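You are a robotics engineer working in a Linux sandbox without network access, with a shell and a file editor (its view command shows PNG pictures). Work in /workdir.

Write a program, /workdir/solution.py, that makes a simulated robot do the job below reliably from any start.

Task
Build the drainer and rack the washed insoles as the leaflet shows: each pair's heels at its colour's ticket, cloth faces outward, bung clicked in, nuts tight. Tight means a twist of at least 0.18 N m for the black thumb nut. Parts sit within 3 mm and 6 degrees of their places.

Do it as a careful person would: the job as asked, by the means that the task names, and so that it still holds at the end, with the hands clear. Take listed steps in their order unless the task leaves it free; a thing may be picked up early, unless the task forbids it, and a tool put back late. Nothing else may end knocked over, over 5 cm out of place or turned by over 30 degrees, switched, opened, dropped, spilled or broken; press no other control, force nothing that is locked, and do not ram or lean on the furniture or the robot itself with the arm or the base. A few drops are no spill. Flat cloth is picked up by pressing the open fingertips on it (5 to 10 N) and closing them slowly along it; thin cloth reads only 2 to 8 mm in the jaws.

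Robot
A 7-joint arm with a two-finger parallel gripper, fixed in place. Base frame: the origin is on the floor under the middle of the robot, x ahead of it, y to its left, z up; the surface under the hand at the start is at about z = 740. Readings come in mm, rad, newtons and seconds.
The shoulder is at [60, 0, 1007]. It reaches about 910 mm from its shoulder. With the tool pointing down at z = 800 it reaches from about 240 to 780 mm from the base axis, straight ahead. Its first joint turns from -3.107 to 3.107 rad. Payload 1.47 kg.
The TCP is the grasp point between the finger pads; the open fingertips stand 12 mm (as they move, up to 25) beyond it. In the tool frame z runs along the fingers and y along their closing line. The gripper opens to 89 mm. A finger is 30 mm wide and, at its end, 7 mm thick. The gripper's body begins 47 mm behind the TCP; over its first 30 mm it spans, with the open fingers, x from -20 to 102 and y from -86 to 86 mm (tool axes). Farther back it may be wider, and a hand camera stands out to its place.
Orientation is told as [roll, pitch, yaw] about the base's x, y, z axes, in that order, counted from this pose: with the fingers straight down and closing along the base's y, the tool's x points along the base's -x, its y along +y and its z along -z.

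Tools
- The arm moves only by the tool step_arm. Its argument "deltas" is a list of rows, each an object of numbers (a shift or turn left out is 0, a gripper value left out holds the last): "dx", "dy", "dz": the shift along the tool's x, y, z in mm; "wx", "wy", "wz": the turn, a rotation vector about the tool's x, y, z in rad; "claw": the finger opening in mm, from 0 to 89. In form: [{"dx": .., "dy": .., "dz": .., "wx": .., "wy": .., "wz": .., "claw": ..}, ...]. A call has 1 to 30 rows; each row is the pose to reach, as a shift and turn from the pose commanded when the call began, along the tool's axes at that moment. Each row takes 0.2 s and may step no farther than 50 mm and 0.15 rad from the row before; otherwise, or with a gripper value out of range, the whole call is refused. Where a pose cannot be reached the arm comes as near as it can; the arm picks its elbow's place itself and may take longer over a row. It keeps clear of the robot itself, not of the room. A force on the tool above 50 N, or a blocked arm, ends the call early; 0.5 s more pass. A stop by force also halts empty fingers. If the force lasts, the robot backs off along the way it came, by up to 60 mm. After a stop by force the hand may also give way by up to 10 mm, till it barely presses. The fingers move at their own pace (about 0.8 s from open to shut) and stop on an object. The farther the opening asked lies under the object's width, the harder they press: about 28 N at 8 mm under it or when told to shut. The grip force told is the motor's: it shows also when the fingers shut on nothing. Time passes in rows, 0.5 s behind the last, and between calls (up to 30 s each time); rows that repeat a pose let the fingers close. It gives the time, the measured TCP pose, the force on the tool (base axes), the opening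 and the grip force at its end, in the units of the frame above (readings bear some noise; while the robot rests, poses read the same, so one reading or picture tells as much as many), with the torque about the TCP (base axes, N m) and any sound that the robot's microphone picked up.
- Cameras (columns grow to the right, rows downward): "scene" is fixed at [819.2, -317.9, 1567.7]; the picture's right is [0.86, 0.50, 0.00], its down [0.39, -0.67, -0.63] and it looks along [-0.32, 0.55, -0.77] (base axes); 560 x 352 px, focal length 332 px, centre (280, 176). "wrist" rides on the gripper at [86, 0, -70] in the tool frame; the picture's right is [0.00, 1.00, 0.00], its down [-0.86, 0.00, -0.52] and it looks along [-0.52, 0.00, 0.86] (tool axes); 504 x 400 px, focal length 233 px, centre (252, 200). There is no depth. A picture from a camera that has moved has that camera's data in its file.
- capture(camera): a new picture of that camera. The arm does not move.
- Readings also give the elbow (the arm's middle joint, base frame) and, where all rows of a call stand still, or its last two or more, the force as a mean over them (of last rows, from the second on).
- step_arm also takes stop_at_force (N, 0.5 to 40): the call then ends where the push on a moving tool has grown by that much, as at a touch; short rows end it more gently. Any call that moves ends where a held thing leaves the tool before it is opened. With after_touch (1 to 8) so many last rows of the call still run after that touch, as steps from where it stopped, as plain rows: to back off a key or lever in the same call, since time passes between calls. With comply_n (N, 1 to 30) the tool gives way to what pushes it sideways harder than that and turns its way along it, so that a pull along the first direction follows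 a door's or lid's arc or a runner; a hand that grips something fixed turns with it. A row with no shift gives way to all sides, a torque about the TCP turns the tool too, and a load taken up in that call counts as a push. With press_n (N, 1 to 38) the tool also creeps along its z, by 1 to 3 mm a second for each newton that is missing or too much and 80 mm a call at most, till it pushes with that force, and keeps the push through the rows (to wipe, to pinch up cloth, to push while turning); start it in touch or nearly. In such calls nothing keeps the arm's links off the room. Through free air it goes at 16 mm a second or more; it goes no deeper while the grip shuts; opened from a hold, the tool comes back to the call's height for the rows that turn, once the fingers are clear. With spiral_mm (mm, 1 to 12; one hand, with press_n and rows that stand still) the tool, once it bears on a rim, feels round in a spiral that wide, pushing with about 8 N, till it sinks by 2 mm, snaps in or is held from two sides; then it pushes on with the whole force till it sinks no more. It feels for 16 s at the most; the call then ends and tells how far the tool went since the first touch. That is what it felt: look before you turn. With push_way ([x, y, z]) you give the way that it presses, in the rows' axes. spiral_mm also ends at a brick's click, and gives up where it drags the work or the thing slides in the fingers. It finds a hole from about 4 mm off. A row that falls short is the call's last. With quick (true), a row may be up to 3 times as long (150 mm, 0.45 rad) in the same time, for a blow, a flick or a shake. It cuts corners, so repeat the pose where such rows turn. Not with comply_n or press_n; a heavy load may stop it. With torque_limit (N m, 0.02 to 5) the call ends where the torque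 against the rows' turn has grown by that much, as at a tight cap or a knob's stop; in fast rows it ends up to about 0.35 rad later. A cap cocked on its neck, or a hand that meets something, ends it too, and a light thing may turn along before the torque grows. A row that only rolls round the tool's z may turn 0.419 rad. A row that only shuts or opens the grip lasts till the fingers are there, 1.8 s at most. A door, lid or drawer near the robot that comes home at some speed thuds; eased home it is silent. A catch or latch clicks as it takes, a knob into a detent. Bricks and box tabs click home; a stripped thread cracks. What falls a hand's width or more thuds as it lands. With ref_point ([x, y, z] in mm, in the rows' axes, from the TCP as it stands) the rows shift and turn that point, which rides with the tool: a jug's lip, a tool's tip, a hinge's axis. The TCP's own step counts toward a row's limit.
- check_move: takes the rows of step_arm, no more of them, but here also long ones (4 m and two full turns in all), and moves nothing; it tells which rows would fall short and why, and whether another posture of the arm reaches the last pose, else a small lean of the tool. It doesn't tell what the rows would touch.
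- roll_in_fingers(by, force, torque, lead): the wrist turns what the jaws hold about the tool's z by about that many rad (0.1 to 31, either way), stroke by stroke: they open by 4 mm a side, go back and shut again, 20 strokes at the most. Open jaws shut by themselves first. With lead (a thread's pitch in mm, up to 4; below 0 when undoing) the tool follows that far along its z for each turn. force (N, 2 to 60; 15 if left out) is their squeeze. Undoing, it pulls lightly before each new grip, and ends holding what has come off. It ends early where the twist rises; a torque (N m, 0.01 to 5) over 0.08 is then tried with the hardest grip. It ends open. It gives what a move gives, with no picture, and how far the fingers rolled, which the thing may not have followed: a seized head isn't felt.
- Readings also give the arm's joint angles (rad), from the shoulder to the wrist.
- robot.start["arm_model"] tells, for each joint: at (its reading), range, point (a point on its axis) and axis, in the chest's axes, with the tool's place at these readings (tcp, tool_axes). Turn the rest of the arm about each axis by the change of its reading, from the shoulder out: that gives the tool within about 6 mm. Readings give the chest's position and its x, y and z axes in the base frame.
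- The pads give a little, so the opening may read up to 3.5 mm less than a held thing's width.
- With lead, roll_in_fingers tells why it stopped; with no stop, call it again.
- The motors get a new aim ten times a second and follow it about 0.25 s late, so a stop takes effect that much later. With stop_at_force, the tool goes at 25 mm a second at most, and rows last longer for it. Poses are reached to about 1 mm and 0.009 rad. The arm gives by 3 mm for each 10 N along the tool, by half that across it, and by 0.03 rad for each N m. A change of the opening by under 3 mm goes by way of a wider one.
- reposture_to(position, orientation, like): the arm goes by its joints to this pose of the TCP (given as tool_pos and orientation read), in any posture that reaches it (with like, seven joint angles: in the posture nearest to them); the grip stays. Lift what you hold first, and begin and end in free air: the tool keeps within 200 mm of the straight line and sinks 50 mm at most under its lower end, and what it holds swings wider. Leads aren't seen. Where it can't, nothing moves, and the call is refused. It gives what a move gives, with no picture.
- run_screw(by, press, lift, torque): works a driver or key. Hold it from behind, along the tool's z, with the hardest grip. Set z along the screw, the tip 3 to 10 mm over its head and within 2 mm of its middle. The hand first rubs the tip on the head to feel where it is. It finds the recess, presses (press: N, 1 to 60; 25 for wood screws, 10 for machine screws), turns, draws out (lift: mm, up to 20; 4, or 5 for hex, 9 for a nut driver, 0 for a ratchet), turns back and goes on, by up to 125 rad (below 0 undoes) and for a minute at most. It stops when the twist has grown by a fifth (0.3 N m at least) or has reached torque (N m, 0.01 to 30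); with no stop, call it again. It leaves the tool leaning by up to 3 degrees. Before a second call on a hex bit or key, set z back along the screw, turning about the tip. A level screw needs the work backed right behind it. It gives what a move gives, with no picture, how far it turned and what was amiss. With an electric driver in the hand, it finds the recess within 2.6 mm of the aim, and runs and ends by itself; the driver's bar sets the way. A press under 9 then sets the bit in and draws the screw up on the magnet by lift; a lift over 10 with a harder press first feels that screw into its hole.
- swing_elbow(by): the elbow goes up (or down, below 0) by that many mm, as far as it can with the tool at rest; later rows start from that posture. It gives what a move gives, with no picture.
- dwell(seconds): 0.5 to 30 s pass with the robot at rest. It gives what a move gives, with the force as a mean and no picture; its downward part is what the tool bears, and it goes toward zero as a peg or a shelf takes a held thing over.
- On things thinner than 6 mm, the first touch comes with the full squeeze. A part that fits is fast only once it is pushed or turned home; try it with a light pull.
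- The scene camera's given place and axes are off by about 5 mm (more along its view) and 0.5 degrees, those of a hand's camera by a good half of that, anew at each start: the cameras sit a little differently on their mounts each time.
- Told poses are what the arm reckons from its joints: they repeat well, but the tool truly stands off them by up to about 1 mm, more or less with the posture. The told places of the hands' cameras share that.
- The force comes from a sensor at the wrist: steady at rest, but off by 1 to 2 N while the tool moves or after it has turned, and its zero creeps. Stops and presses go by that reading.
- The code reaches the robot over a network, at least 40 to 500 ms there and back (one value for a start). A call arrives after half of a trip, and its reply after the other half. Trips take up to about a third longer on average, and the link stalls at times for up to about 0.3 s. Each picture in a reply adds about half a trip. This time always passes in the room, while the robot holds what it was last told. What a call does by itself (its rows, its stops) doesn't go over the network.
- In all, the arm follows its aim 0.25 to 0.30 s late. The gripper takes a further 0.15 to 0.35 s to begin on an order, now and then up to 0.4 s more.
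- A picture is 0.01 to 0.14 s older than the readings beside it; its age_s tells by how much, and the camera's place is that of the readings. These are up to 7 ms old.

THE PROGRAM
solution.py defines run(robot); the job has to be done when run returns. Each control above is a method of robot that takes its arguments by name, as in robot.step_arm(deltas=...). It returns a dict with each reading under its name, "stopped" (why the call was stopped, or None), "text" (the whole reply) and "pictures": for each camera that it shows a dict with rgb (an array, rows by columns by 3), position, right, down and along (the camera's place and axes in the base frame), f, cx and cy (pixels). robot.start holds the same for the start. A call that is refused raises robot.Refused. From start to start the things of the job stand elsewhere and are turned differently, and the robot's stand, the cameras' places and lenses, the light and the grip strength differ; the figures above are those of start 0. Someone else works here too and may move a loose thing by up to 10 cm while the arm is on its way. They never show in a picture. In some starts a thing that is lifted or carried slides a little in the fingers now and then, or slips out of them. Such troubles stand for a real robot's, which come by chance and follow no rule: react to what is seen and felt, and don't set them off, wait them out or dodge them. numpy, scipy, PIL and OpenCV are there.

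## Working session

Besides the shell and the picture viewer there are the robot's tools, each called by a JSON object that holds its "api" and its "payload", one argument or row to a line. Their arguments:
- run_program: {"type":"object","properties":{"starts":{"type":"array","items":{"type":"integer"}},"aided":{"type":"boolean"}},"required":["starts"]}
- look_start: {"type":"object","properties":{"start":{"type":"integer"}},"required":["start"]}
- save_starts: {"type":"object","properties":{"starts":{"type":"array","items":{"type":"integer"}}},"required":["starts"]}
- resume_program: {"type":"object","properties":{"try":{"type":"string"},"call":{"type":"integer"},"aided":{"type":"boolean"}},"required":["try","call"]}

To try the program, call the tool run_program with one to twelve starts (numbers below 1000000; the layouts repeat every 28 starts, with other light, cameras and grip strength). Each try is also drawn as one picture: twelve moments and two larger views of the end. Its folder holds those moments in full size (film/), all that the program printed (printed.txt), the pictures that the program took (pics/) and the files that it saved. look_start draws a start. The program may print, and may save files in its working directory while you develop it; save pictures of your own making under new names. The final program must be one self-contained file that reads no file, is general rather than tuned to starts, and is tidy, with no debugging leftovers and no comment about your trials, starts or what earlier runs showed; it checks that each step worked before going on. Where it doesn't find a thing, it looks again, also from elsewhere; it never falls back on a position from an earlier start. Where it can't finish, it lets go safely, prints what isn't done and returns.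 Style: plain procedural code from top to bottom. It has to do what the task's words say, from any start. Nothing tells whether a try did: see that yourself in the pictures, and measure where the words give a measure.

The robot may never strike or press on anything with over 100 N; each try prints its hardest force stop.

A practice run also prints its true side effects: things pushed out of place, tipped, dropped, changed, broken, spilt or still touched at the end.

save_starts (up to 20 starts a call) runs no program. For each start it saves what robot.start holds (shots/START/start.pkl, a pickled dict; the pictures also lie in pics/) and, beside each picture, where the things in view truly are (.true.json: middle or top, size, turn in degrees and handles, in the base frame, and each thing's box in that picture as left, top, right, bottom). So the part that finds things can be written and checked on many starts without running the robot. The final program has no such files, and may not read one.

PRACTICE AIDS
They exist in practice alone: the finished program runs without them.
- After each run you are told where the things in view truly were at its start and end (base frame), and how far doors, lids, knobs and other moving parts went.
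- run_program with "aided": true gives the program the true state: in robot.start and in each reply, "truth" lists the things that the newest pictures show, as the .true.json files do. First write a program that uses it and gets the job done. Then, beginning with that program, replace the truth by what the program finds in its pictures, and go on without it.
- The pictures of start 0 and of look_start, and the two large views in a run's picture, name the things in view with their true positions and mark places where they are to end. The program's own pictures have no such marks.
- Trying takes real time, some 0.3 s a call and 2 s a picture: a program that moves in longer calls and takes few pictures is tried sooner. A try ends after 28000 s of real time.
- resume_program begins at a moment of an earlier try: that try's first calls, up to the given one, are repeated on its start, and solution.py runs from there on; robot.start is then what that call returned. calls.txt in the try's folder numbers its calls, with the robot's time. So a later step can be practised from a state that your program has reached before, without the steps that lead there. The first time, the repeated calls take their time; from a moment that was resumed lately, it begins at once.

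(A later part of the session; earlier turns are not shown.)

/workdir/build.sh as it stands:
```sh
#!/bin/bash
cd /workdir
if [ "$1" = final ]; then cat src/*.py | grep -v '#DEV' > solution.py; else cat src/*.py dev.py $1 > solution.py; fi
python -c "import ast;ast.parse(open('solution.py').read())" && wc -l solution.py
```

```bash
cd /workdir && cat src/g_job.py src/h_track.py dev.py x4.py h.py
```

```text
# ---------------------------------------------------------------- the first look round

def first_of(kind):
    return next(item for item in THINGS if item['kind'] == kind)


def sweep(bearings, radius, height, pitch):
    bearings = bearings - max(bearings.max() - MAST, 0)
    return [look_from(tool_at((*(SHOULDER[:2] + radius * np.array([np.cos(bearing), np.sin(bearing)])),
                               STATE['table'] + height), bearing, pitch)) for bearing in bearings]


def seek(item, views):
    """Search the whole table for a thing, looking again from elsewhere where the views don't show it."""
    ahead = STATE['ahead']
    centre = SHOULDER + 400 * np.array([np.cos(ahead), np.sin(ahead), 0])
    for radius in (430, 580, None):
        score = search(item, views, centre, 760)
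        dev('found', item['kind'], score, show(item['pose']), item['pose'][2, 2]) #DEV
        if score > 0.13:
            return
        if radius:
            views += sweep(ahead + np.linspace(-1.3, 1.1, 7), radius, 290, 0.5)
    raise RuntimeError(f"no {item['kind']} was found")


def find(kind, views):
    item = model(kind)
    seek(item, views)
    THINGS.append(item)
    return item


def calibrate(pan, views):
    """Find how the camera sits on the hand, and which way the pan faces, from views with the hand turned all round."""
    bearing, close, mount, tried = bearing_of(pan['pose'][:3, 3]), [], STATE['mount'], []
    for headings, out, height in (((2.2, 0.75, -0.75, -2.2), 70, 240), ((-2.36, -0.79, 0.79, 2.36), 0, 145)):
        for heading in np.add(bearing, headings):
            close.append(look_from(pose(*pan['pose'][:3, 3], heading) @ tool_at((out, 0, height), 0)))
        fit(pan, close, (6, 4))
    for frame in (pan['pose'], pan['pose'] @ pose(yaw=np.pi)):
        pan['pose'], STATE['mount'] = frame, mount
        score = fit(pan, close + best_views(pan, views), (6, 6, 4, 2, 1.5), (30, 30, 0.1, 1e-4, 1e-4, 0.3),
                    mount_slack=(3, 3, 3, 0.006, 0.006, 0.006))
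        slots, bars = (colours_at(pan, close, lattice(np.add(SLOTS, x), [SLOT_Y], [RAIL + 0.1])) for x in (0, 28))
        tried.append((score + np.log(bars.mean() / slots.mean()), pan['pose'], STATE['mount']))
    _, frame, STATE['mount'] = max(tried, key=lambda entry: entry[0])
    pan['pose'], STATE['table'] = pose(*frame[:3, 3], yaw_of(frame)), frame[2, 3]
    dev('calibrated', [t[0] for t in tried], show(pan['pose']), STATE['mount'][:3, 3]) #DEV


def look_into(tub):
    views = [look_from(tub['pose'] @ tool_at((-60, y, 240), 0, 0.35)) for y in (150, 0, -150)]
    fit(tub, views, (3, 2))
    return views


def survey():
    """Find every thing of the job."""
    STATE['ahead'] = ahead = bearing_of(STATE['tool'][:3, 3])
    views = sweep(ahead + np.linspace(-0.9, 0.7, 5), 470, 390, 0.45)
    balance_colours(views)
    pan = find('pan', views)
    STATE['ahead'] = ahead = bearing_of(pan['pose'][:3, 3])
    views += sweep(ahead + np.array([-0.65, -0.2, 0.25]), 520, 340, 0.8)
    calibrate(pan, views)
    for kind in ('leaflet', 'tub', 'stand'):
        holder = find(kind, views)
    THINGS.extend(dict(model('post'), pose=holder['pose'] @ pose(x, 0, 10), base=holder) for x in (-30, 30))
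    for kind in ('strip', 'handle', 'bung', 'block', 'comb', 'comb', 'nut', 'nut'):
        find(kind, views)
    bung, block, tub, strip = map(first_of, ('bung', 'block', 'tub', 'strip'))
    if norm(bung['pose'][:2, 3] - block['pose'][:2, 3]) < 15:
        bung.update(pose=raised(block['pose'], 7), base=block)
    close = look_into(tub)
    for insole in sort_by_colour('insole', tub, [pose(0, y, 8) for y in range(-98, 99, 28)], list(PAIRS) * 2, close):
        score = fit(insole, close, (4, 2), IN_SLOT, insole['pose'])
        insole['cloth'] = cloth_side(insole, close)
        dev('insole', insole['colour'], score, insole['cloth'], show(insole['pose'])) #DEV
    points = np.vstack([apply(item['pose'], item['points']) for item in THINGS])
    STATE['spread'] = cv2.convexHull(np.float32(points[points[:, 2] < STATE['table'] + 5, :2]))
    centre = strip['pose'][:3, 3]
    close = [look_from(tool_at(centre + (0, 0, 240), bearing_of(centre)))]
    fit(strip, close, (3, 2))
    tickets = sort_by_colour('ticket', strip, [pose(x, 0, 4) for x in (-66, -22, 22, 66)], list(PAIRS), close)
    dev('tickets', [(t['colour'], show(t['pose'])) for t in tickets], np.sort(STATE['costs'][:, :, 0])[:, :2].ravel()) #DEV


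# ---------------------------------------------------------------- keeping track of things

def overview(point, heights=(245, 330)):
    """A view from above of what lies round a point, from the first of the heights at which the hand has room."""
    outward, obstacles = (point - SHOULDER) * (1, 1, 0), obstacles_for(STATE['held'])
    pitch = np.clip((norm(outward) - 310) / 300, 0, 0.55)
    if STATE['held'] is None and STATE['opening'] < 80:
        climb()
        set_claw(89)
    for height in heights:
        place = SHOULDER[:2] + max(norm(outward) - 70 * pitch, 240) * unit(outward[:2])
        tool = within_reach(tool_at((*place, STATE['table'] + height), bearing_of(point), pitch))
        if visit_cost(tool, 89, obstacles, 0) < strain(tool) * 2 + 0.1:
            break
    return look_from(tool if STATE['held'] is None else way_up(tool, hang_of(tool))[-1])


def confirm(item, views, slack=None):
    """Refine the pose of a thing if the views show it there, and tell how well they do."""
    before = item['pose']
    score = fit(item, views, (6, 3, 2), *((slack, before) if slack else ()))
    if score < SEEN:
        set_pose(item, before)
    return score


def shift_since(item, before):
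    return norm(apply(item['pose'], item['points']) - apply(before, item['points']), axis=1).max()


def recheck(item, views):
    """Tell whether the views show a free-standing thing, and follow it if it has been moved."""
    before = item['pose']
    score, near = confirm(item, views), item['pose']
    if score < 0.45 or item['kind'] in ('comb', 'handle', 'strip') and not on_end(item):
        if search(item, views, middle_of(item), 130) > 0.15 and agreement(item, views) > max(score + 0.02, SEEN):
            dev(' MOVED', item['kind'], score, STATE['tried'][0][2:], show(before), show(item['pose'])) #DEV
            score, near = agreement(item, views), item['pose']
    if item['kind'] not in ('leaflet', 'insole') and near[2, 2] > 0.9 and before[:3, 0] @ near[:3, 0] < 0:
        near = near @ pose(yaw=np.pi)
    set_pose(item, near)
    if shift_since(item, before) < 4:
        set_pose(item, before)
    if score < 0.45: dev(' weak', item['kind'], score) #DEV
    return score > SEEN


def locate(part):
    """Look whether a part, and what stands near it, is still in its place; find it again if not."""
    holder, views = part['base'] or part, []
    before = holder['pose']
    for spots in ([(0, 0, 0)], [(0, -130, 0), (0, 130, 0)]):
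        centre = middle_of(part)
        views += [overview(apply(pose(*centre, bearing_of(centre)), spot)) for spot in spots]
        if recheck(holder, views):
            break
    else:
        seek(holder, sweep(STATE['ahead'] + np.linspace(-1.1, 0.9, 6), 500, 290, 0.5))
        views = [overview(middle_of(part))]
        if not recheck(holder, views):
            raise RuntimeError(f"the {holder['kind']} was not found again")
    centre = middle_of(part)
    for item in others_than(holder):
        near = norm((apply(item['pose'], item['points']) - centre)[:, :2], axis=1).min()
        if item['base'] is None and item is not STATE['held'] and near < 200:
            recheck(item, views)
    if holder['kind'] in ('bung', 'post', 'ticket'):
        sides = apply(pose(*centre, bearing_of(centre)), [(0, -90, 0), (0, 90, 0), (-70, 0, 0)])
        search(holder, [overview(side, (60, 100, 150, 245, 330)) for side in sides], centre, 15)
        dev(' close', holder['pose'][2, 2], [(t[1][2, 2], *t[2:]) for t in STATE['tried'][:3]]) #DEV
    if holder['kind'] == 'tub' and shift_since(holder, before) > 1:
        views = look_into(holder)
        for insole in [item for item in THINGS if item['base'] is holder]:
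            confirm(insole, views, IN_SLOT)




import pickle,re,time,traceback
np.set_printoptions(suppress=True,precision=2,linewidth=190)
DEV=dict(log=[],looks=[],calls=0,t=0)
def show(f): return f'{f[0,3]:.1f} {f[1,3]:.1f} {f[2,3]:.1f} {np.degrees(yaw_of(f)):.2f}'
def fmt(a):
    if isinstance(a,(float,np.floating)): return f'{a:.2f}'
    if isinstance(a,(tuple,list)): return '('+' '.join(map(fmt,a))+')'
    return re.sub(r'\s+',' ',str(a)) if isinstance(a,np.ndarray) else str(a)
def dev(*a): DEV['log'].append(f"{DEV['calls']:4d} {len(DEV['looks']):3d} {DEV['t']:4.0f} "+' '.join(map(fmt,a)))
def dev_note(r):
    DEV['calls']+=1;DEV['t']=r['t']
    extra=[l for l in r['text'].split('\n') if l and not re.match(r'(t|tool_pos|orientation|ft_force|wrist_torque|gripper_width|grasp_force|joint angles|elbow|chest position|chest axes|mean force|joints allow)\b.*:',l)]
    if extra or r.get('stopped'): dev('    >',(str(r.get('stopped'))+' | '+' / '.join(l for l in extra if not r.get('stopped') or r['stopped'] not in l)).replace('the force on the tool changed by as much as was asked; the commanded pose now lies on the row\'s line, as far along as the tool got','TOUCH')[:400])
def dev_look():
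    DEV['calls']+=1
    DEV['looks'].append(dict({k:STATE.get(k) for k in('tool','opening','mount','table','gain','in_hand','ahead','width','spread')},held=[t is STATE['held'] for t in THINGS],things=[{k:(v if k!='base' else ([i for i,o in enumerate(THINGS) if o is v]+[None])[0]) for k,v in t.items() if k not in('solids','edges','points','home')} for t in THINGS]))
def dev_draw(v,things,k=2):
    im=cv2.resize(np.uint8(np.clip(v['soft'],0,255)),None,fx=k,fy=k,interpolation=cv2.INTER_CUBIC)
    for t in things:
        e=seen_edges(v,t)
        for q,c in zip(project(v,apply(t['pose'],e[0])),e[2]): cv2.circle(im,tuple(np.int32((q+.5)*k)),1,(255,0,0) if norm(c)>105 else (0,0,255),-1)
    cv2.imwrite(f"o{len(DEV['looks']):03d}.jpg",im[:,:,::-1])
_run=run
def run(robot):
    try: _run(robot)
    except Exception as e: dev('CRASH',traceback.format_exc());print('CRASH',repr(e)[:200])
    finally:
        dev('END cpu',time.process_time());open('log.txt','w').write('\n'.join(DEV['log'])+'\n');pickle.dump(DEV['looks'],open('looks.pkl','wb'))

def dev_carry(path): return path

# data collection: drop parts on the way
class Dropped(Exception): pass
def look():
    note(STATE['robot'].dwell(seconds=0.5));check_grip()
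    r=STATE['robot'].capture(camera='wrist');picture=r['pictures']['wrist']
    if STATE['held'] is not None: STATE['held']['pose']=STATE['tool']@STATE['in_hand']
    dev_look();DEV['looks'][-1]['truth']=DEV['truth']=r.get('truth')
    return view_of(picture,STATE['tool'],STATE['opening'])
def dev_carry(path):
    if not DEV.get('drop'): return path
    part=STATE['held'];k=int(DEV['rng'].integers(1,len(path)))
    follow(path[:k]);part['pose']=STATE['tool']@STATE['in_hand'];STATE['held']=None
    follow(path[k:k+4],claw=STATE['width']+12)
    c=middle_of(part);dev('DROP',[i for i,t in enumerate(THINGS) if t is part][0],part['colour'],part['kind'],k,len(path),c)
    T=[]
    for s in ((0,0,0),(0,-130,0),(0,130,0)):
        overview(apply(pose(*c,bearing_of(c)),s));tr=DEV['truth'];tr=tr if isinstance(tr,list) else sum(tr.values(),[])
        T+=[t for t in tr if part['kind'] in t['name'] and (part['colour'] in t['name'] or part['kind'] not in('ticket','insole')) and not(part['kind']=='handle' and 'post' in t['name'])
            and all(norm(middle_of(o)-t['centre'])>9 for o in others_than(part) if o['kind']==part['kind'])]
    if T:
        t=min(T,key=lambda t:norm((c-t['centre'])[:2]));dev(' TRUE',t);c=np.array(t['centre'])
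    for side in apply(pose(*c,bearing_of(c)),[(0,-90,0),(0,90,0),(-70,0,0)]): overview(side,(200,245,330) if part['kind'] in('insole','post','handle','comb') else (100,150,245,330))
    if T: part['pose']=pose(*(c-middle_of(part)))@part['pose']
    raise Dropped()
_install=install
def install(part,seat):
    if 'rng' not in DEV:
        seed=int(abs(STATE['robot'].start['pictures']['wrist']['rgb'].astype(int).sum()));DEV.update(rng=np.random.default_rng(seed),step=-1,mode=seed%4)
    DEV['step']+=1
    todo=[dict(drop=range(0,7),end=7),dict(drop=(3,4,5,6,8,9),end=10),dict(drop=(1,2,3,7,15,16,17,18,19),skip=(0,4,5,6,8,9,10,11,12,13,14),end=20),dict(drop=(13,17,18,19),end=20)][DEV['mode']]
    if DEV['step']>=todo['end']: return False
    if DEV['step'] in todo.get('skip',()): return True
    DEV['drop']=DEV['step'] in todo['drop']
    try: return _install(part,seat)
    except Dropped: return True
def fasten(n): return True
import pickle,time,sys,glob
for f in sorted(glob.glob('/workdir/src/*.py')): exec(compile(open(f).read(),f,'exec'))
exec(open('/workdir/dev.py').read())
from u import save,grid
np.set_printoptions(suppress=True,precision=2,linewidth=190)
def T4(R,p):
    H=np.eye(4);H[:3,:3]=Rotation.from_matrix(R).as_matrix();H[:3,3]=p;return H
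def load9(s):
    P,T=pickle.load(open(f'runs/009_start{s}/pics.pkl','rb'))
    THINGS.clear();STATE.update(table=740.,gain=np.ones(3))
    p=P[0];STATE['mount']=inv(T4(p['tR'],p['tp']))@T4(np.c_[p['right'],p['down'],p['along']],p['position'])
    return [view_of(p,T4(p['tR'],p['tp']),p['w']) for p in P],T
def draw(v,k=2,things=None):
    im=cv2.resize(np.uint8(np.clip(v['soft'],0,255)),None,fx=k,fy=k,interpolation=cv2.INTER_CUBIC)
    for t in things or THINGS:
        e=seen_edges(v,t)
        for q,c in zip(project(v,apply(t['pose'],e[0])),e[2]): cv2.circle(im,tuple(np.int32((q+.5)*k)),1 if k>1.5 else 0,(255,0,0) if norm(c)>105 else (0,0,255),-1)
    return im
def show(f): return f'{f[0,3]:.1f} {f[1,3]:.1f} {f[2,3]:.1f} {np.degrees(yaw_of(f)):.1f}'
import json,os
def replay(run,n):
    """state and view at look n (1-based)"""
    L=pickle.load(open(f'runs/{run}/looks.pkl','rb'));l=L[n-1]
    F=sorted(glob.glob(f'runs/{run}/pics/*wrist.png'),key=lambda f:int(f.split('/')[-1].split('_')[0]));f=F[n-1+len(F)-len(L)];p=json.load(open(f.replace('.png','.json')));p['rgb']=cv2.imread(f)[:,:,::-1]
    THINGS[:]=[dict(model(t['kind'],t['colour']),**t) for t in l['things']]
    for t in THINGS: t['base']=None if t['base'] is None else THINGS[t['base']]
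    STATE.update({k:l[k] for k in('tool','opening','mount','table','gain','in_hand','ahead','width')},held=THINGS[l['held'].index(True)] if any(l['held']) else None,aim=l['tool'])
    v=view_of(p,l['tool'],l['opening']);v['p']=p;return v
AM=pickle.load(open('shots/0/start.pkl','rb'))['arm_model']
def fk(q):
    T=np.eye(4)
    for a,b,p,x in zip(q,AM['at'],AM['point'],AM['axis']): T=T@pose(*p)@twist(turn=unit(np.array(x))*(a-b))@pose(*-np.array(p))
    return pose(z=1007)@T@T4(np.array(AM['tool_axes']).T,AM['tcp'])
def state(run,n):
    l=pickle.load(open(f'runs/{run}/looks.pkl','rb'))[n-1]
    THINGS[:]=[dict(model(t['kind'],t['colour']),**t) for t in l['things']]
    for t in THINGS: t['base']=None if t['base'] is None else THINGS[t['base']]
    STATE.update({k:l[k] for k in('tool','opening','mount','table','gain','in_hand','ahead','width','spread')},held=None,aim=l['tool'],arm=AM)
```

```bash
cd /workdir && cat src/i_work.py; cat t17.py drops.py
```

```text
# ---------------------------------------------------------------- taking and setting parts

def close_look(part, tool, opening):
    """A view of a part from above the pose at which the tool will grip it."""
    stands = [raised(tool, 60 if part['kind'] in HALF_SPAN else 25)]
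    if part['kind'] in ('comb', 'handle'):
        # Its place along its length is sure only where both ends show.
        stands = [within_reach(raised(tool @ pose(ahead), up)) for up in (60, 110, 170) for ahead in (0, 25, 50)]
        ends = apply(part['pose'], feet_of(part) * 1.13 + (0, 0, part['points'][:, 2].max()))
        obstacles = obstacles_for(None)
        stands = [stand for stand in stands if visit_cost(stand, opening, obstacles, 0) < np.inf
                  and all(-0.82 < y / z < 0.68 for _, y, z in apply(inv(stand @ STATE['mount']), ends))] + stands[6:7]
    return look_from(stands[0])


def reach_for(part, grip, opening):
    """Bring the open fingers round a part, after a last close look at it."""
    kind, before = part['kind'], part['pose']
    clear = apply(before, part['points'])[:, 2].max() + 6 - lowest_of(before @ grip, opening)[:4].min()
    climb()
    set_claw(opening)
    if on_end(part):
        travel(within_reach(raised(before @ grip, clear)))
    else:
        view = close_look(part, raised(before @ grip, clear), opening)
        score = confirm(part, [view], dict(insole=ACROSS_SLOT, handle=(30, 30, 1, 1e-5, 1e-5, 0.3)).get(kind))
        dev(' seen', score, (inv(before) @ part['pose'])[:3, 3]); dev_draw(view, [part]) #DEV
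        if score < SEEN:
            part['base'] = None
            raise RuntimeError('it is not where it was')
        if kind == 'comb':
            count_teeth(part, [view])
        part['pose'] = raised(part['pose'], before[2, 3] - part['pose'][2, 3])
    tool = part['pose'] @ grip
    move(raised(tool, clear))
    if feel(tool, 6) and STATE['tool'][2, 3] > tool[2, 3] + 2:
        raise RuntimeError('the fingers met something')
    settle(tool, [(0, 0, 15)], 0.6)


def take(part, plan):
    """Pick a part up by the planned grip."""
    grip, width = leaned(plan['grip'], plan['lean'], plan['width']), plan['width']
    reach_for(part, grip, plan['opening'])
    set_claw(0)
    dev(' gripped', STATE['opening']) #DEV
    if not 0.7 * width < STATE['opening'] < width + 2.5 + 20 * abs(plan['lean']):
        set_claw(plan['opening'])
        raise RuntimeError('the fingers did not get hold of it')
    lag = inv(part['pose'] @ grip) @ STATE['tool']
    part.update(home=(part['pose'], part['base']), base=None)
    STATE.update(held=part, width=width,
                 in_hand=inv(plan['grip'] @ twist(lag[:3, 3] * (1, 0, 1), turn_of(lag) * (0, 1, 0))))
    move(raised(STATE['aim'], FREEING.get(part['kind'], 20)), 12)


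def feet_of(part):
    return lattice((-1, 1), [0], [0]) * HALF_SPAN.get(part['kind'], 0)


def height_over(target):
    return (STATE['tool'] @ STATE['in_hand'])[2, 3] - target[2, 3]


def press(force, spiral):
    return follow([STATE['aim']] * 5, press_n=force, spiral_mm=spiral, push_way=(-STATE['aim'][2, :3]).tolist())


def release(part, frame, base):
    part.update(pose=frame, base=base)
    STATE['held'] = None
    set_claw(STATE['width'] + 10)
    move(within_reach(raised(STATE['aim'], 36)), 13)


def set_down(part, frame, base=None):
    tool = frame @ inv(STATE['in_hand'])
    travel(raised(tool, 60 if base else 25))
    if not feel(raised(tool, 8), 4):
        settle(raised(tool, 8), apply(STATE['in_hand'], feet_of(part)), 0.8)
        feel(raised(STATE['aim'], -14), 3)
    dev(' set down', height_over(frame)) #DEV
    release(part, frame, base)


def put_aside():
    """Let go of what is held where it is safe: an insole where it came from, all else on the bare table."""
    part = STATE['held']
    obstacles = obstacles_for(part)
    for spot in free_spots(part, np.eye(4)) if part['kind'] != 'insole' else []:
        if visit_cost(spot @ inv(STATE['in_hand']), STATE['width'] + 10, obstacles, 25) < 2:
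            set_down(part, spot)
            return
    set_down(part, *part['home'])


def rake(handle):
    """Draw a handle that lies too far off for a grip nearer, with the fingertips behind it."""
    frame, obstacles = handle['pose'], obstacles_for(handle)
    frame = frame @ pose(yaw=np.pi / 2 * np.sign(frame[:3, 1] @ (frame[:3, 3] - SHOULDER)))
    room = -max([x for x, y, _ in apply(inv(frame), obstacles) if x < 0 and abs(y) < 160], default=-999) - 40
    for along, heading, pitch in lattice(sorted(range(-120, 121, 20), key=abs), (0, -0.4, 0.4), np.arange(3, 10) / 10):
        behind = 19 + 11 * np.tan(pitch) + 14 * abs(heading)
        tool = frame @ tool_at((behind, along, 2), heading, pitch) @ pose(15, 0, -fingertip(10))
        if room > 10 and visit_cost(tool, 10, obstacles, 20) < np.inf:
            dev(' RAKE', room, along, heading, pitch) #DEV
            climb()
            set_claw(10)
            travel(raised(tool, 20))
            if not feel(tool, 4):
                feel(pose(*(-(min(room, 80) + 6) * frame[:3, 0])) @ tool, 6)
            move(raised(STATE['aim'], 20))
            return
    raise RuntimeError('it is out of reach')


def fetch(part):
    """Bring a part that no grip can take straight to its seat to a free spot nearer by, as upright as can be."""
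    kind, place, rests = part['kind'], part['pose'][:3, 3], rests_of(part)
    if part['pose'][2, 2] < -0.9:
        part['pose'] = pose(*place, bearing_of(place) + np.pi / 2) @ DOWN
    if kind == 'comb':
        # A comb on its side is stood on end, where its faces can be gripped.
        rests[1:1] = [twist((0, 0, 119), (0, np.pi / 2, 0)) @ pose(0, 0, -24, flip) for flip in (0, np.pi)]
    fallen = part['pose'][2, 2] < 0.9
    leans = sorted(0.07 * np.arange(-5, 6), key=abs)[:1 if fallen else 11 if kind == 'comb' else 7]
    grips = grips_of(part) + (fallen_grips(part) if fallen else [])
    for rest in rests if kind != 'insole' else []:
        plan = choose_grip(part, grips, free_spots(part, rest), 25 + rest[2, 3], leans)
        if plan:
            dev(' FETCH', show(plan['target']), rest[2, 2], (plan['target'] @ plan['grip'])[:3, 2]) #DEV
            take(part, plan)
            set_down(part, plan['target'])
            return
    if kind != 'handle':
        raise RuntimeError('there is no way to grip it')
    rake(part)


def ease_on(target):
    """Lower the handle over the rods one end first, a millimetre at a time, shifting the end that meets its rod."""
    misses, height, unloaded = [0, 0], ENTRY['handle'] + 9, None
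    while height > ENTRY['handle'] - 14:
        if max(misses) >= 20:
            return
        x, y = np.add(SHIFTS[misses[0]], (0.4 * np.sin(misses[1]), 0))
        swing = (0, 0.9, -0.9, 0.4, -0.4, 1.8, -1.8, 2.7, -2.7)[misses[1] % 9] / (2 * ROD_X)
        tool = target @ pose(x - ROD_X, y, height, swing) @ twist(turn=(0, -0.035, 0)) @ pose(ROD_X) @ inv(STATE['in_hand'])
        if unloaded is None:
            move(tool)
            note(STATE['robot'].dwell(seconds=1))
            unloaded = STATE['force'], STATE['torque']
        follow([tool])
        force, torque = STATE['force'] - unloaded[0], STATE['torque'] - unloaded[1]
        moment = (torque + np.cross(STATE['tool'][:3, 3] - apply(target, (0, 0, 26)), force) / 1000) @ target[:3, 1]
        end = int(moment < 0)
        load = 0.4 * force[2] + 0.6 * abs(moment) / (ROD_X / 1000)
        dev('  settle ease', height, force[2], moment, load) #DEV
        if load > 0.8 and height + 10 * end > ENTRY['handle'] - 4.5:
            dev(' miss', end, height, load) #DEV
            misses[end], height = misses[end] + 1, height + 2.5
            follow([raised(tool, 2.5)])
        else:
            height -= 1
    feel(target @ pose(x - ROD_X, y, 11, swing) @ pose(ROD_X) @ inv(STATE['in_hand']), 5)
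    feel(raised(STATE['aim'], -15), 5)


def peck(part, target):
    """Lower the held part into its seat; where it meets the rim, lift it and try again a little to the side."""
    kind, heading = part['kind'], pose(yaw=yaw_of(STATE['aim']))
    entry, over = ENTRY[kind], ENTRY[kind] + 9
    for x, y in SHIFTS[:1 if kind == 'insole' else 24]:
        above = pose(*apply(heading, (x, y, over))) @ target @ inv(STATE['in_hand'])
        if not feel(above, 4):
            settle(above, apply(STATE['in_hand'], feet_of(part)), 0.7 if kind in HALF_SPAN else 0.5)
            if not feel(raised(STATE['aim'], entry - 6 - over), 2.5, 1.0):
                feel(raised(STATE['aim'], -entry), 4)
        if PLAY[kind] < height_over(target) < entry - 4 and kind != 'post':
            feel(raised(STATE['aim'], -height_over(target) - 6), 9)
        dev(' felt', height_over(target), x, y) #DEV
        if height_over(target) < max(PLAY[kind], entry - 25):
            return
        over = max(height_over(target), entry) + 4
        move(raised(STATE['aim'], over - height_over(target)), 8)


def put(part, seat):
    """Feel the held part into its seat in the pan and let it go there."""
    pan, kind, entry = first_of('pan'), part['kind'], ENTRY[part['kind']]
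    view = look_from(raised(pan['pose'] @ seat @ inv(STATE['in_hand']), entry + 30))
    score = confirm(pan, [view])
    dev(' pan', score, show(pan['pose'])); dev_draw(view, [part, pan]) #DEV
    if score < SEEN:
        locate(pan)
        raise RuntimeError('the pan is not where it was')
    target, play = pan['pose'] @ seat, PLAY[kind]
    move(raised(target @ inv(STATE['in_hand']), entry + 14))
    if kind == 'handle':
        ease_on(target)
    else:
        peck(part, target)
    dev(' home', height_over(target)) #DEV
    if height_over(target) > play or kind == 'bung' and 'snap' not in press(30, 4)['text']:
        move(raised(STATE['tool'], entry + 12 - min(height_over(target), entry)), 8)
        raise RuntimeError('it did not go home')
    release(part, target, pan)


def is_seated(part, seat):
    """Look whether a part sits in its place; an insole is looked at from both sides."""
    pan, insole = first_of('pan'), part['kind'] == 'insole'
    views = [overview(middle_of(part) + side * pan['pose'][:3, 0]) for side in ((130, -130) if insole else (0,))]
    confirm(pan, views)
    score = confirm(part, views, IN_SLOT if insole else None)
    offset = (inv(pan['pose'] @ seat) @ part['pose'])[:2, 3]
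    dev(' placed', score, offset); dev_draw(views[-1], [part, pan]) #DEV
    if score < SEEN:
        part['base'] = None
        return False
    if norm(offset) > 3 or insole and abs(offset[0]) > 1.7:
        return False
    part['pose'] = part['pose'] if insole else pan['pose'] @ seat
    return True


def stroke_of(nut):
    """The least pitched grip on a nut that can swing well round its rod, and how far it swings to each side."""
    obstacles, best = obstacles_for(nut), (None, 0.0)
    down = raised(nut['pose'], min(nut['turned'] / (2 * np.pi) - THREAD, 0))
    for pitch in np.arange(7) * 0.14:
        grip, swing = grip_at(0, 2.5, 0, pitch, 7, 27), 0.0
        while swing < 1.3 and all(visit_cost(down @ pose(yaw=side * (swing + 0.2)) @ grip, 37, obstacles, 25) < np.inf
                                  for side in (-1, 1)):
            swing += 0.1
        best = max(best, (grip, swing), key=lambda entry: entry[1])
        if swing > 0.85:
            break
    if best[1] < 0.3:
        raise RuntimeError('the hand cannot turn round the rod')
    return best


def tighten(nut):
    """Run a nut down its rod stroke by stroke, then turn it in small steps till the wrist feels it tight."""
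    nut['pose'] = pose(*nut['pose'][:3, 3], bearing_of(nut['pose'][:3, 3]))
    grip, swing = stroke_of(nut)
    dev(' stroke', np.arcsin(grip[2, 0]), swing) #DEV
    reach_for(nut, grip, 37)
    trim, snug, peak = pose(*(STATE['aim'] - nut['pose'] @ grip)[:3, 3]), False, 0.0
    top, last = raised(nut['pose'], min(nut['turned'] / (2 * np.pi), THREAD)), nut['turned'] + 2 * np.pi * (THREAD + 3)
    while peak < TIGHT:
        angles = np.linspace(swing, -swing, int(2 * swing / (0.04 if snug else 0.14)) + 2)
        drops = np.minimum((nut['turned'] + swing - angles) / (2 * np.pi), THREAD)
        path = [trim @ raised(top, -drop) @ pose(yaw=angle) @ grip for angle, drop in zip(angles, drops)]
        move_round(path[0], nut['pose'][:3, 3])
        unloaded = twist_about(nut)
        set_claw(0)
        if abs(STATE['opening'] - 27) > 3:
            set_claw(37)
            raise RuntimeError('the fingers did not get hold of it')
        if snug:
            twists = [] #DEV
            for frame in path[1:]:
                follow([frame])
                peak = max(peak, twist_about(nut) - unloaded)
                twists.append(twist_about(nut) - unloaded) #DEV
                if peak > TIGHT + 0.07:
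                    break
            dev(' twists', nut['turned'], np.array(twists)) #DEV
            snug = peak > 0.1
        else:
            snug = bool(follow(path[1:], torque_limit=0.12)['stopped'])
            dev('  settle stroke', nut['turned'], snug, STATE['force'], twist_about(nut) - unloaded) #DEV
        nut['turned'] += abs(turn_of(STATE['tool'] @ inv(path[0]))[2])
        nut['pose'] = raised(top, -min(nut['turned'] / (2 * np.pi), THREAD))
        set_claw(37)
        if nut['turned'] > last:
            raise RuntimeError('it turns without getting tight')
    move(within_reach(raised(STATE['aim'], 30)), 13)
    if nut['turned'] < 2 * np.pi * (THREAD - 3):
        raise RuntimeError('it jams before it is down')


def fasten(nut):
    """Tighten a nut, trying again after whatever goes wrong; tell whether it is tight."""
    for _ in range(3):
        try:
            tighten(nut)
            return True
        except RuntimeError as trouble:
            print(f'Trouble with tightening a nut: {trouble}.')
            dev(' TROUBLE', trouble) #DEV
    return False


def twist_about(nut):
    lever = (STATE['tool'][:3, 3] - nut['pose'][:3, 3]) / 1000
    return (STATE['torque'] + np.cross(lever, STATE['force']))[2]


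def move_round(goal, centre):
    """Go to the goal on an arc round the upright through the centre."""
    turn = turn_of(STATE['aim'] @ inv(goal))[2]
    angles = np.linspace(turn, 0, int(abs(turn) / 0.14) + 2)[1:]
    if follow([pose(*centre, angle) @ pose(*-centre) @ goal for angle in angles])['stopped']:
        raise RuntimeError('the turn back was stopped')


def install(part, seat):
    """Bring a part to its seat, trying again after whatever goes wrong; tell whether it is there."""
    pan = first_of('pan')
    for _ in range(10):
        try:
            if STATE['held'] is not None:
                put_aside()
            if part['base'] is not pan:
                locate(part)
            targets = [pan['pose'] @ seat @ turn for turn in turns_of(part)]
            plan = choose_grip(part, grips_of(part), targets, ENTRY[part['kind']] + 14)
            if plan is None:
                fetch(part)
                continue
            place = inv(pan['pose']) @ plan['target']
            take(part, plan)
            put(part, place)
            if is_seated(part, place):
                return True
            print(f"The {part['colour']} {part['kind']} does not sit right yet.")
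        except RuntimeError as trouble:
            print(f"Trouble with the {part['colour']} {part['kind']}: {trouble}.")
            dev(' TROUBLE', trouble) #DEV
    return False


def steps():
    """The parts with their seats in the pan's frame, in the leaflet's order."""
    def parts(kind, colour=None):
        found = [item for item in THINGS if item['kind'] == kind and colour in (None, item['colour'])]
        return sorted(found, key=lambda item: -item.get('cloth', 0))

    order = [(first_of('bung'), pose(z=9))]
    order += zip(parts('comb'), (pose(0, 60, FLOOR), pose(0, -60, FLOOR)))
    order += [(parts('ticket', colour)[0], pose(x, SLOT_Y, FLOOR + 2)) for colour, x in zip(PAIRS, SLOTS)]
    for colour, x in zip(PAIRS, SLOTS):
        order += zip(parts('insole', colour), [pose(x + side, 15.7, FLOOR + 14, np.pi / 2) for side in (-14, 14)])
    order += zip(parts('post'), (pose(-ROD_X, 0, FLOOR), pose(ROD_X, 0, FLOOR)))
    order += [(first_of('handle'), pose(z=FLOOR + 135))]
    order += zip(parts('nut'), [pose(x, 0, FLOOR + 147 + THREAD) for x in (-ROD_X, ROD_X)])
    return order


def clear_hand():
    """Set down what is still held, open the fingers a little and raise the hand."""
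    try:
        if STATE['held'] is not None:
            put_aside()
        set_claw(STATE['opening'] + 8)
        follow(way_up(STATE['aim'], 130))
    except (RuntimeError, STATE['robot'].Refused) as trouble:
        print(f'The hand could not get clear: {trouble}.')


def run(robot):
    THINGS.clear()
    STATE.update(robot=robot, arm=robot.start['arm_model'], table=740.0, gain=np.ones(3), held=None)
    note(robot.start)
    picture, camera = robot.start['pictures']['wrist'], np.eye(4)
    camera[:3] = np.c_[picture['right'], picture['down'], picture['along'], picture['position']]
    STATE.update(aim=STATE['tool'], mount=inv(STATE['tool']) @ twist(camera[:3, 3], turn_of(camera)))
    left = ['the whole job']
    try:
        survey()
        order = steps()
        left = [f"{part['colour']} {part['kind']}" for part, _ in order]
        for part, seat in order:
            dev('STEP', part['colour'], part['kind'], show(part['pose'])) #DEV
            if not install(part, seat) or part['kind'] == 'nut' and not fasten(part):
                break
            left.pop(0)
    except (RuntimeError, robot.Refused) as trouble:
        print(f'Stopped: {trouble}.')
        dev(' STOPPED', trouble) #DEV
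    clear_hand()
    print(f"Not done: {', '.join(left)}." if left else 'The drainer is built and the insoles are racked.')
__name__='x';exec(open('drops.py').read())
D=drops();sel=eval(sys.argv[1]);res=pickle.load(open('v/res.pkl','rb')) if os.path.exists('v/res.pkl') else {}
ims=[]
for k in sel:
    d=D[k];V=[replay(d['run'],d['n']+j) for j in (6,5,4,3,2,1)][::-1];part=THINGS[d['i']];t=d['t']
    for j,e in enumerate(D[:k]):
        if e['run']==d['run'] and j in res: THINGS[e['i']]['pose']=res[j]
    t0=time.time();s1=search_freely(part,V[:3],130+np.ptp(part['points'],axis=0).max()/3);m1=middle_of(part);t1=time.time()-t0
    s2=search_freely(part,V[3:]+V[:1],20+np.ptp(part['points'],axis=0).max()/2);res[k]=part['pose']
    print(k,d['colour'],d['kind'],np.array(s1),np.array(s2),m1-middle_of(part),'|',t and middle_of(part)-t['centre'],'%.0f'%np.degrees(np.arccos(part['pose'][2,2])),t and t['tilt'],'%.0fs'%t1,flush=True)
    v=V[0];c=project(v,middle_of(part));r=40 if d['kind'] in('ticket','nut','bung') else 130
    im=cv2.resize(cv2.getRectSubPix(draw(v,3 if r==40 else 1,[part]),(2*r*(3 if r==40 else 1),)*2,tuple(map(float,(c+.5)*(3 if r==40 else 1)))),(250,250),interpolation=cv2.INTER_CUBIC);cv2.putText(im,f"{k}",(3,13),0,.5,(255,0,0),1);save(f'd{k}',im)
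r2=pickle.load(open('v/res.pkl','rb')) if os.path.exists('v/res.pkl') else {}
r2.update({k:res[k] for k in sel});pickle.dump(r2,open('v/res.pkl','wb'))
exec(open('h.py').read())
def drops(pat='runs/020_start*'):
    out=[]
    for run in sorted(glob.glob(pat)):
        L=open(f'{run}/log.txt').read().split('\n')
        for i,l in enumerate(L):
            w=l.split()
            if len(w)>5 and w[3]=='DROP':
                t=None
                for m in L[i+1:]:
                    if ' TRUE' in m: t=eval(m[m.index('{'):])
                    if 'STEP' in m: break
                out.append(dict(run=run[5:],n=int(w[1]),i=int(w[4]),colour=w[5],kind=w[6],t=t,c=np.array(eval(re.sub(r'(?<=[\d.])\s+(?=[-\d])',',',l[l.index('['):])))))
    return out
if __name__=='__main__':
    ims=[]
    for k,d in enumerate(drops()):
        t=d['t'];print(k,d['run'][9:],d['colour'],d['kind'],int(d['c'][2]-740),t and (np.int32(t['centre']-d['c'])[:2],t['centre'][2]-740,t['tilt']))
        v=replay(d['run'],d['n']+1);c=project(v,t['centre'] if t else (*d['c'][:2],760));r=60 if t and d['kind'] in('ticket','nut','bung') else 150
        im=cv2.resize(cv2.getRectSubPix(np.ascontiguousarray(v['p']['rgb']),(2*r,2*r),tuple(map(float,c))),(250,250),interpolation=cv2.INTER_CUBIC);cv2.putText(im,f"{k} {d['colour']} {d['kind']}",(3,13),0,.5,(255,0,0),1);ims.append(im)
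    save('a',grid(ims[:24],6));save('b',grid(ims[24:],6))
```

```bash
cd /workdir && ./build.sh && cat L && cat ed.py && cat mkres.py && ls runs | tail -30
```

```text
1678 solution.py
#!/usr/bin/env python
import sys,re
t=open(f'/workdir/runs/{sys.argv[1]}/log.txt').read()
o=''
for l in t.split('\n'):
    b=l[14:].strip()
    if 'settle' in l or 'as much as was asked' in l or re.search(r'TOUCH \| *$',l) or b.startswith(('lifted','gripped')) and len(sys.argv)<5: continue
    b=re.sub(r'\[ ','[',b).replace(' ]',']').replace('-0. ','0 ').replace('the tool went since the first touch','went').replace('it sank and bears again, or is held from two sides; the commanded pose is now the measured one','SANK')
    b=re.sub(r'^pan (\S+) .*',r'pan \1',b)
    o+=('\n'+l[:14] if b.startswith(('STEP','CRASH','END')) else '; ')+b
for l in o.split('\n'):
    if len(sys.argv)<3 or re.search(sys.argv[2],l): print(l[:int(sys.argv[3]) if len(sys.argv)>3 else 1500])
import re
def sub(f,a,b,n=1):
    f='/workdir/'+f;s=open(f).read(); assert s.count(a)>=1,(f,a); open(f,'w').write(s.replace(a,b) if n==0 else s.replace(a,b,n))
def subdef(name,new):
    import glob
    for f in glob.glob('/workdir/src/*.py'):
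        s=open(f).read(); m=re.search(r'^def '+name+r'\(.*?(?=^def |^# ---|\Z)',s,re.S|re.M)
        if m: open(f,'w').write(s[:m.start()]+(new.strip('\n')+'\n\n\n' if new else '')+s[m.end():]);return
    assert 0,name
def rep(a,b):
    import glob
    hits=[f for f in glob.glob('/workdir/src/*.py') if a in open(f).read()]
    assert len(hits)==1 and open(hits[0]).read().count(a)==1,(a,hits)
    s=open(hits[0]).read();open(hits[0],'w').write(s.replace(a,b))
"""mkres.py RUN LOOK NDONE : writes res.py that restores the state of that look and skips NDONE steps"""
import sys,pickle,base64
run,n,done=sys.argv[1],int(sys.argv[2]),int(sys.argv[3])
l=pickle.load(open(f'runs/{run}/looks.pkl','rb'))[n-1]
st=pickle.load(open('shots/0/start.pkl','rb'))
pic={k:v for k,v in st['pictures']['wrist'].items() if k!='rgb'}
open('res.py','w').write(f'''
import base64
_L,_ARM,_PIC=pickle.loads(base64.b64decode({base64.b64encode(pickle.dumps((l,st['arm_model'],pic)))!r}))
def survey():
    THINGS[:]=[dict(model(t['kind'],t['colour']),**t) for t in _L['things']]
    for t in THINGS: t['base']=None if t['base'] is None else THINGS[t['base']]
    STATE.update({{k:_L[k] for k in('mount','table','gain','in_hand','ahead','width','spread')}})
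_steps=steps
def steps():
    s=_steps()
    for p,seat in s[:{done}]: p.update(pose=first_of('pan')['pose']@seat,base=first_of('pan'))
    return s[{done}:]
_run2=run
def run(robot):
    robot.start.update(robot.dwell(seconds=0.5));robot.start.update(arm_model=_ARM,pictures=dict(wrist=_PIC))
    _run2(robot)
''')
017_start11
017_start12
017_start14
017_start15
017_start16
017_start17
017_start2
017_start24
017_start9
018_start17
019_start14
019_start18
019_start19
019_start20
019_start21
019_start22
019_start23
019_start24
019_start25
019_start26
019_start27
019_start3
020_start104
020_start109
020_start112
020_start113
020_start114
020_start117
020_start120
020_start121
```

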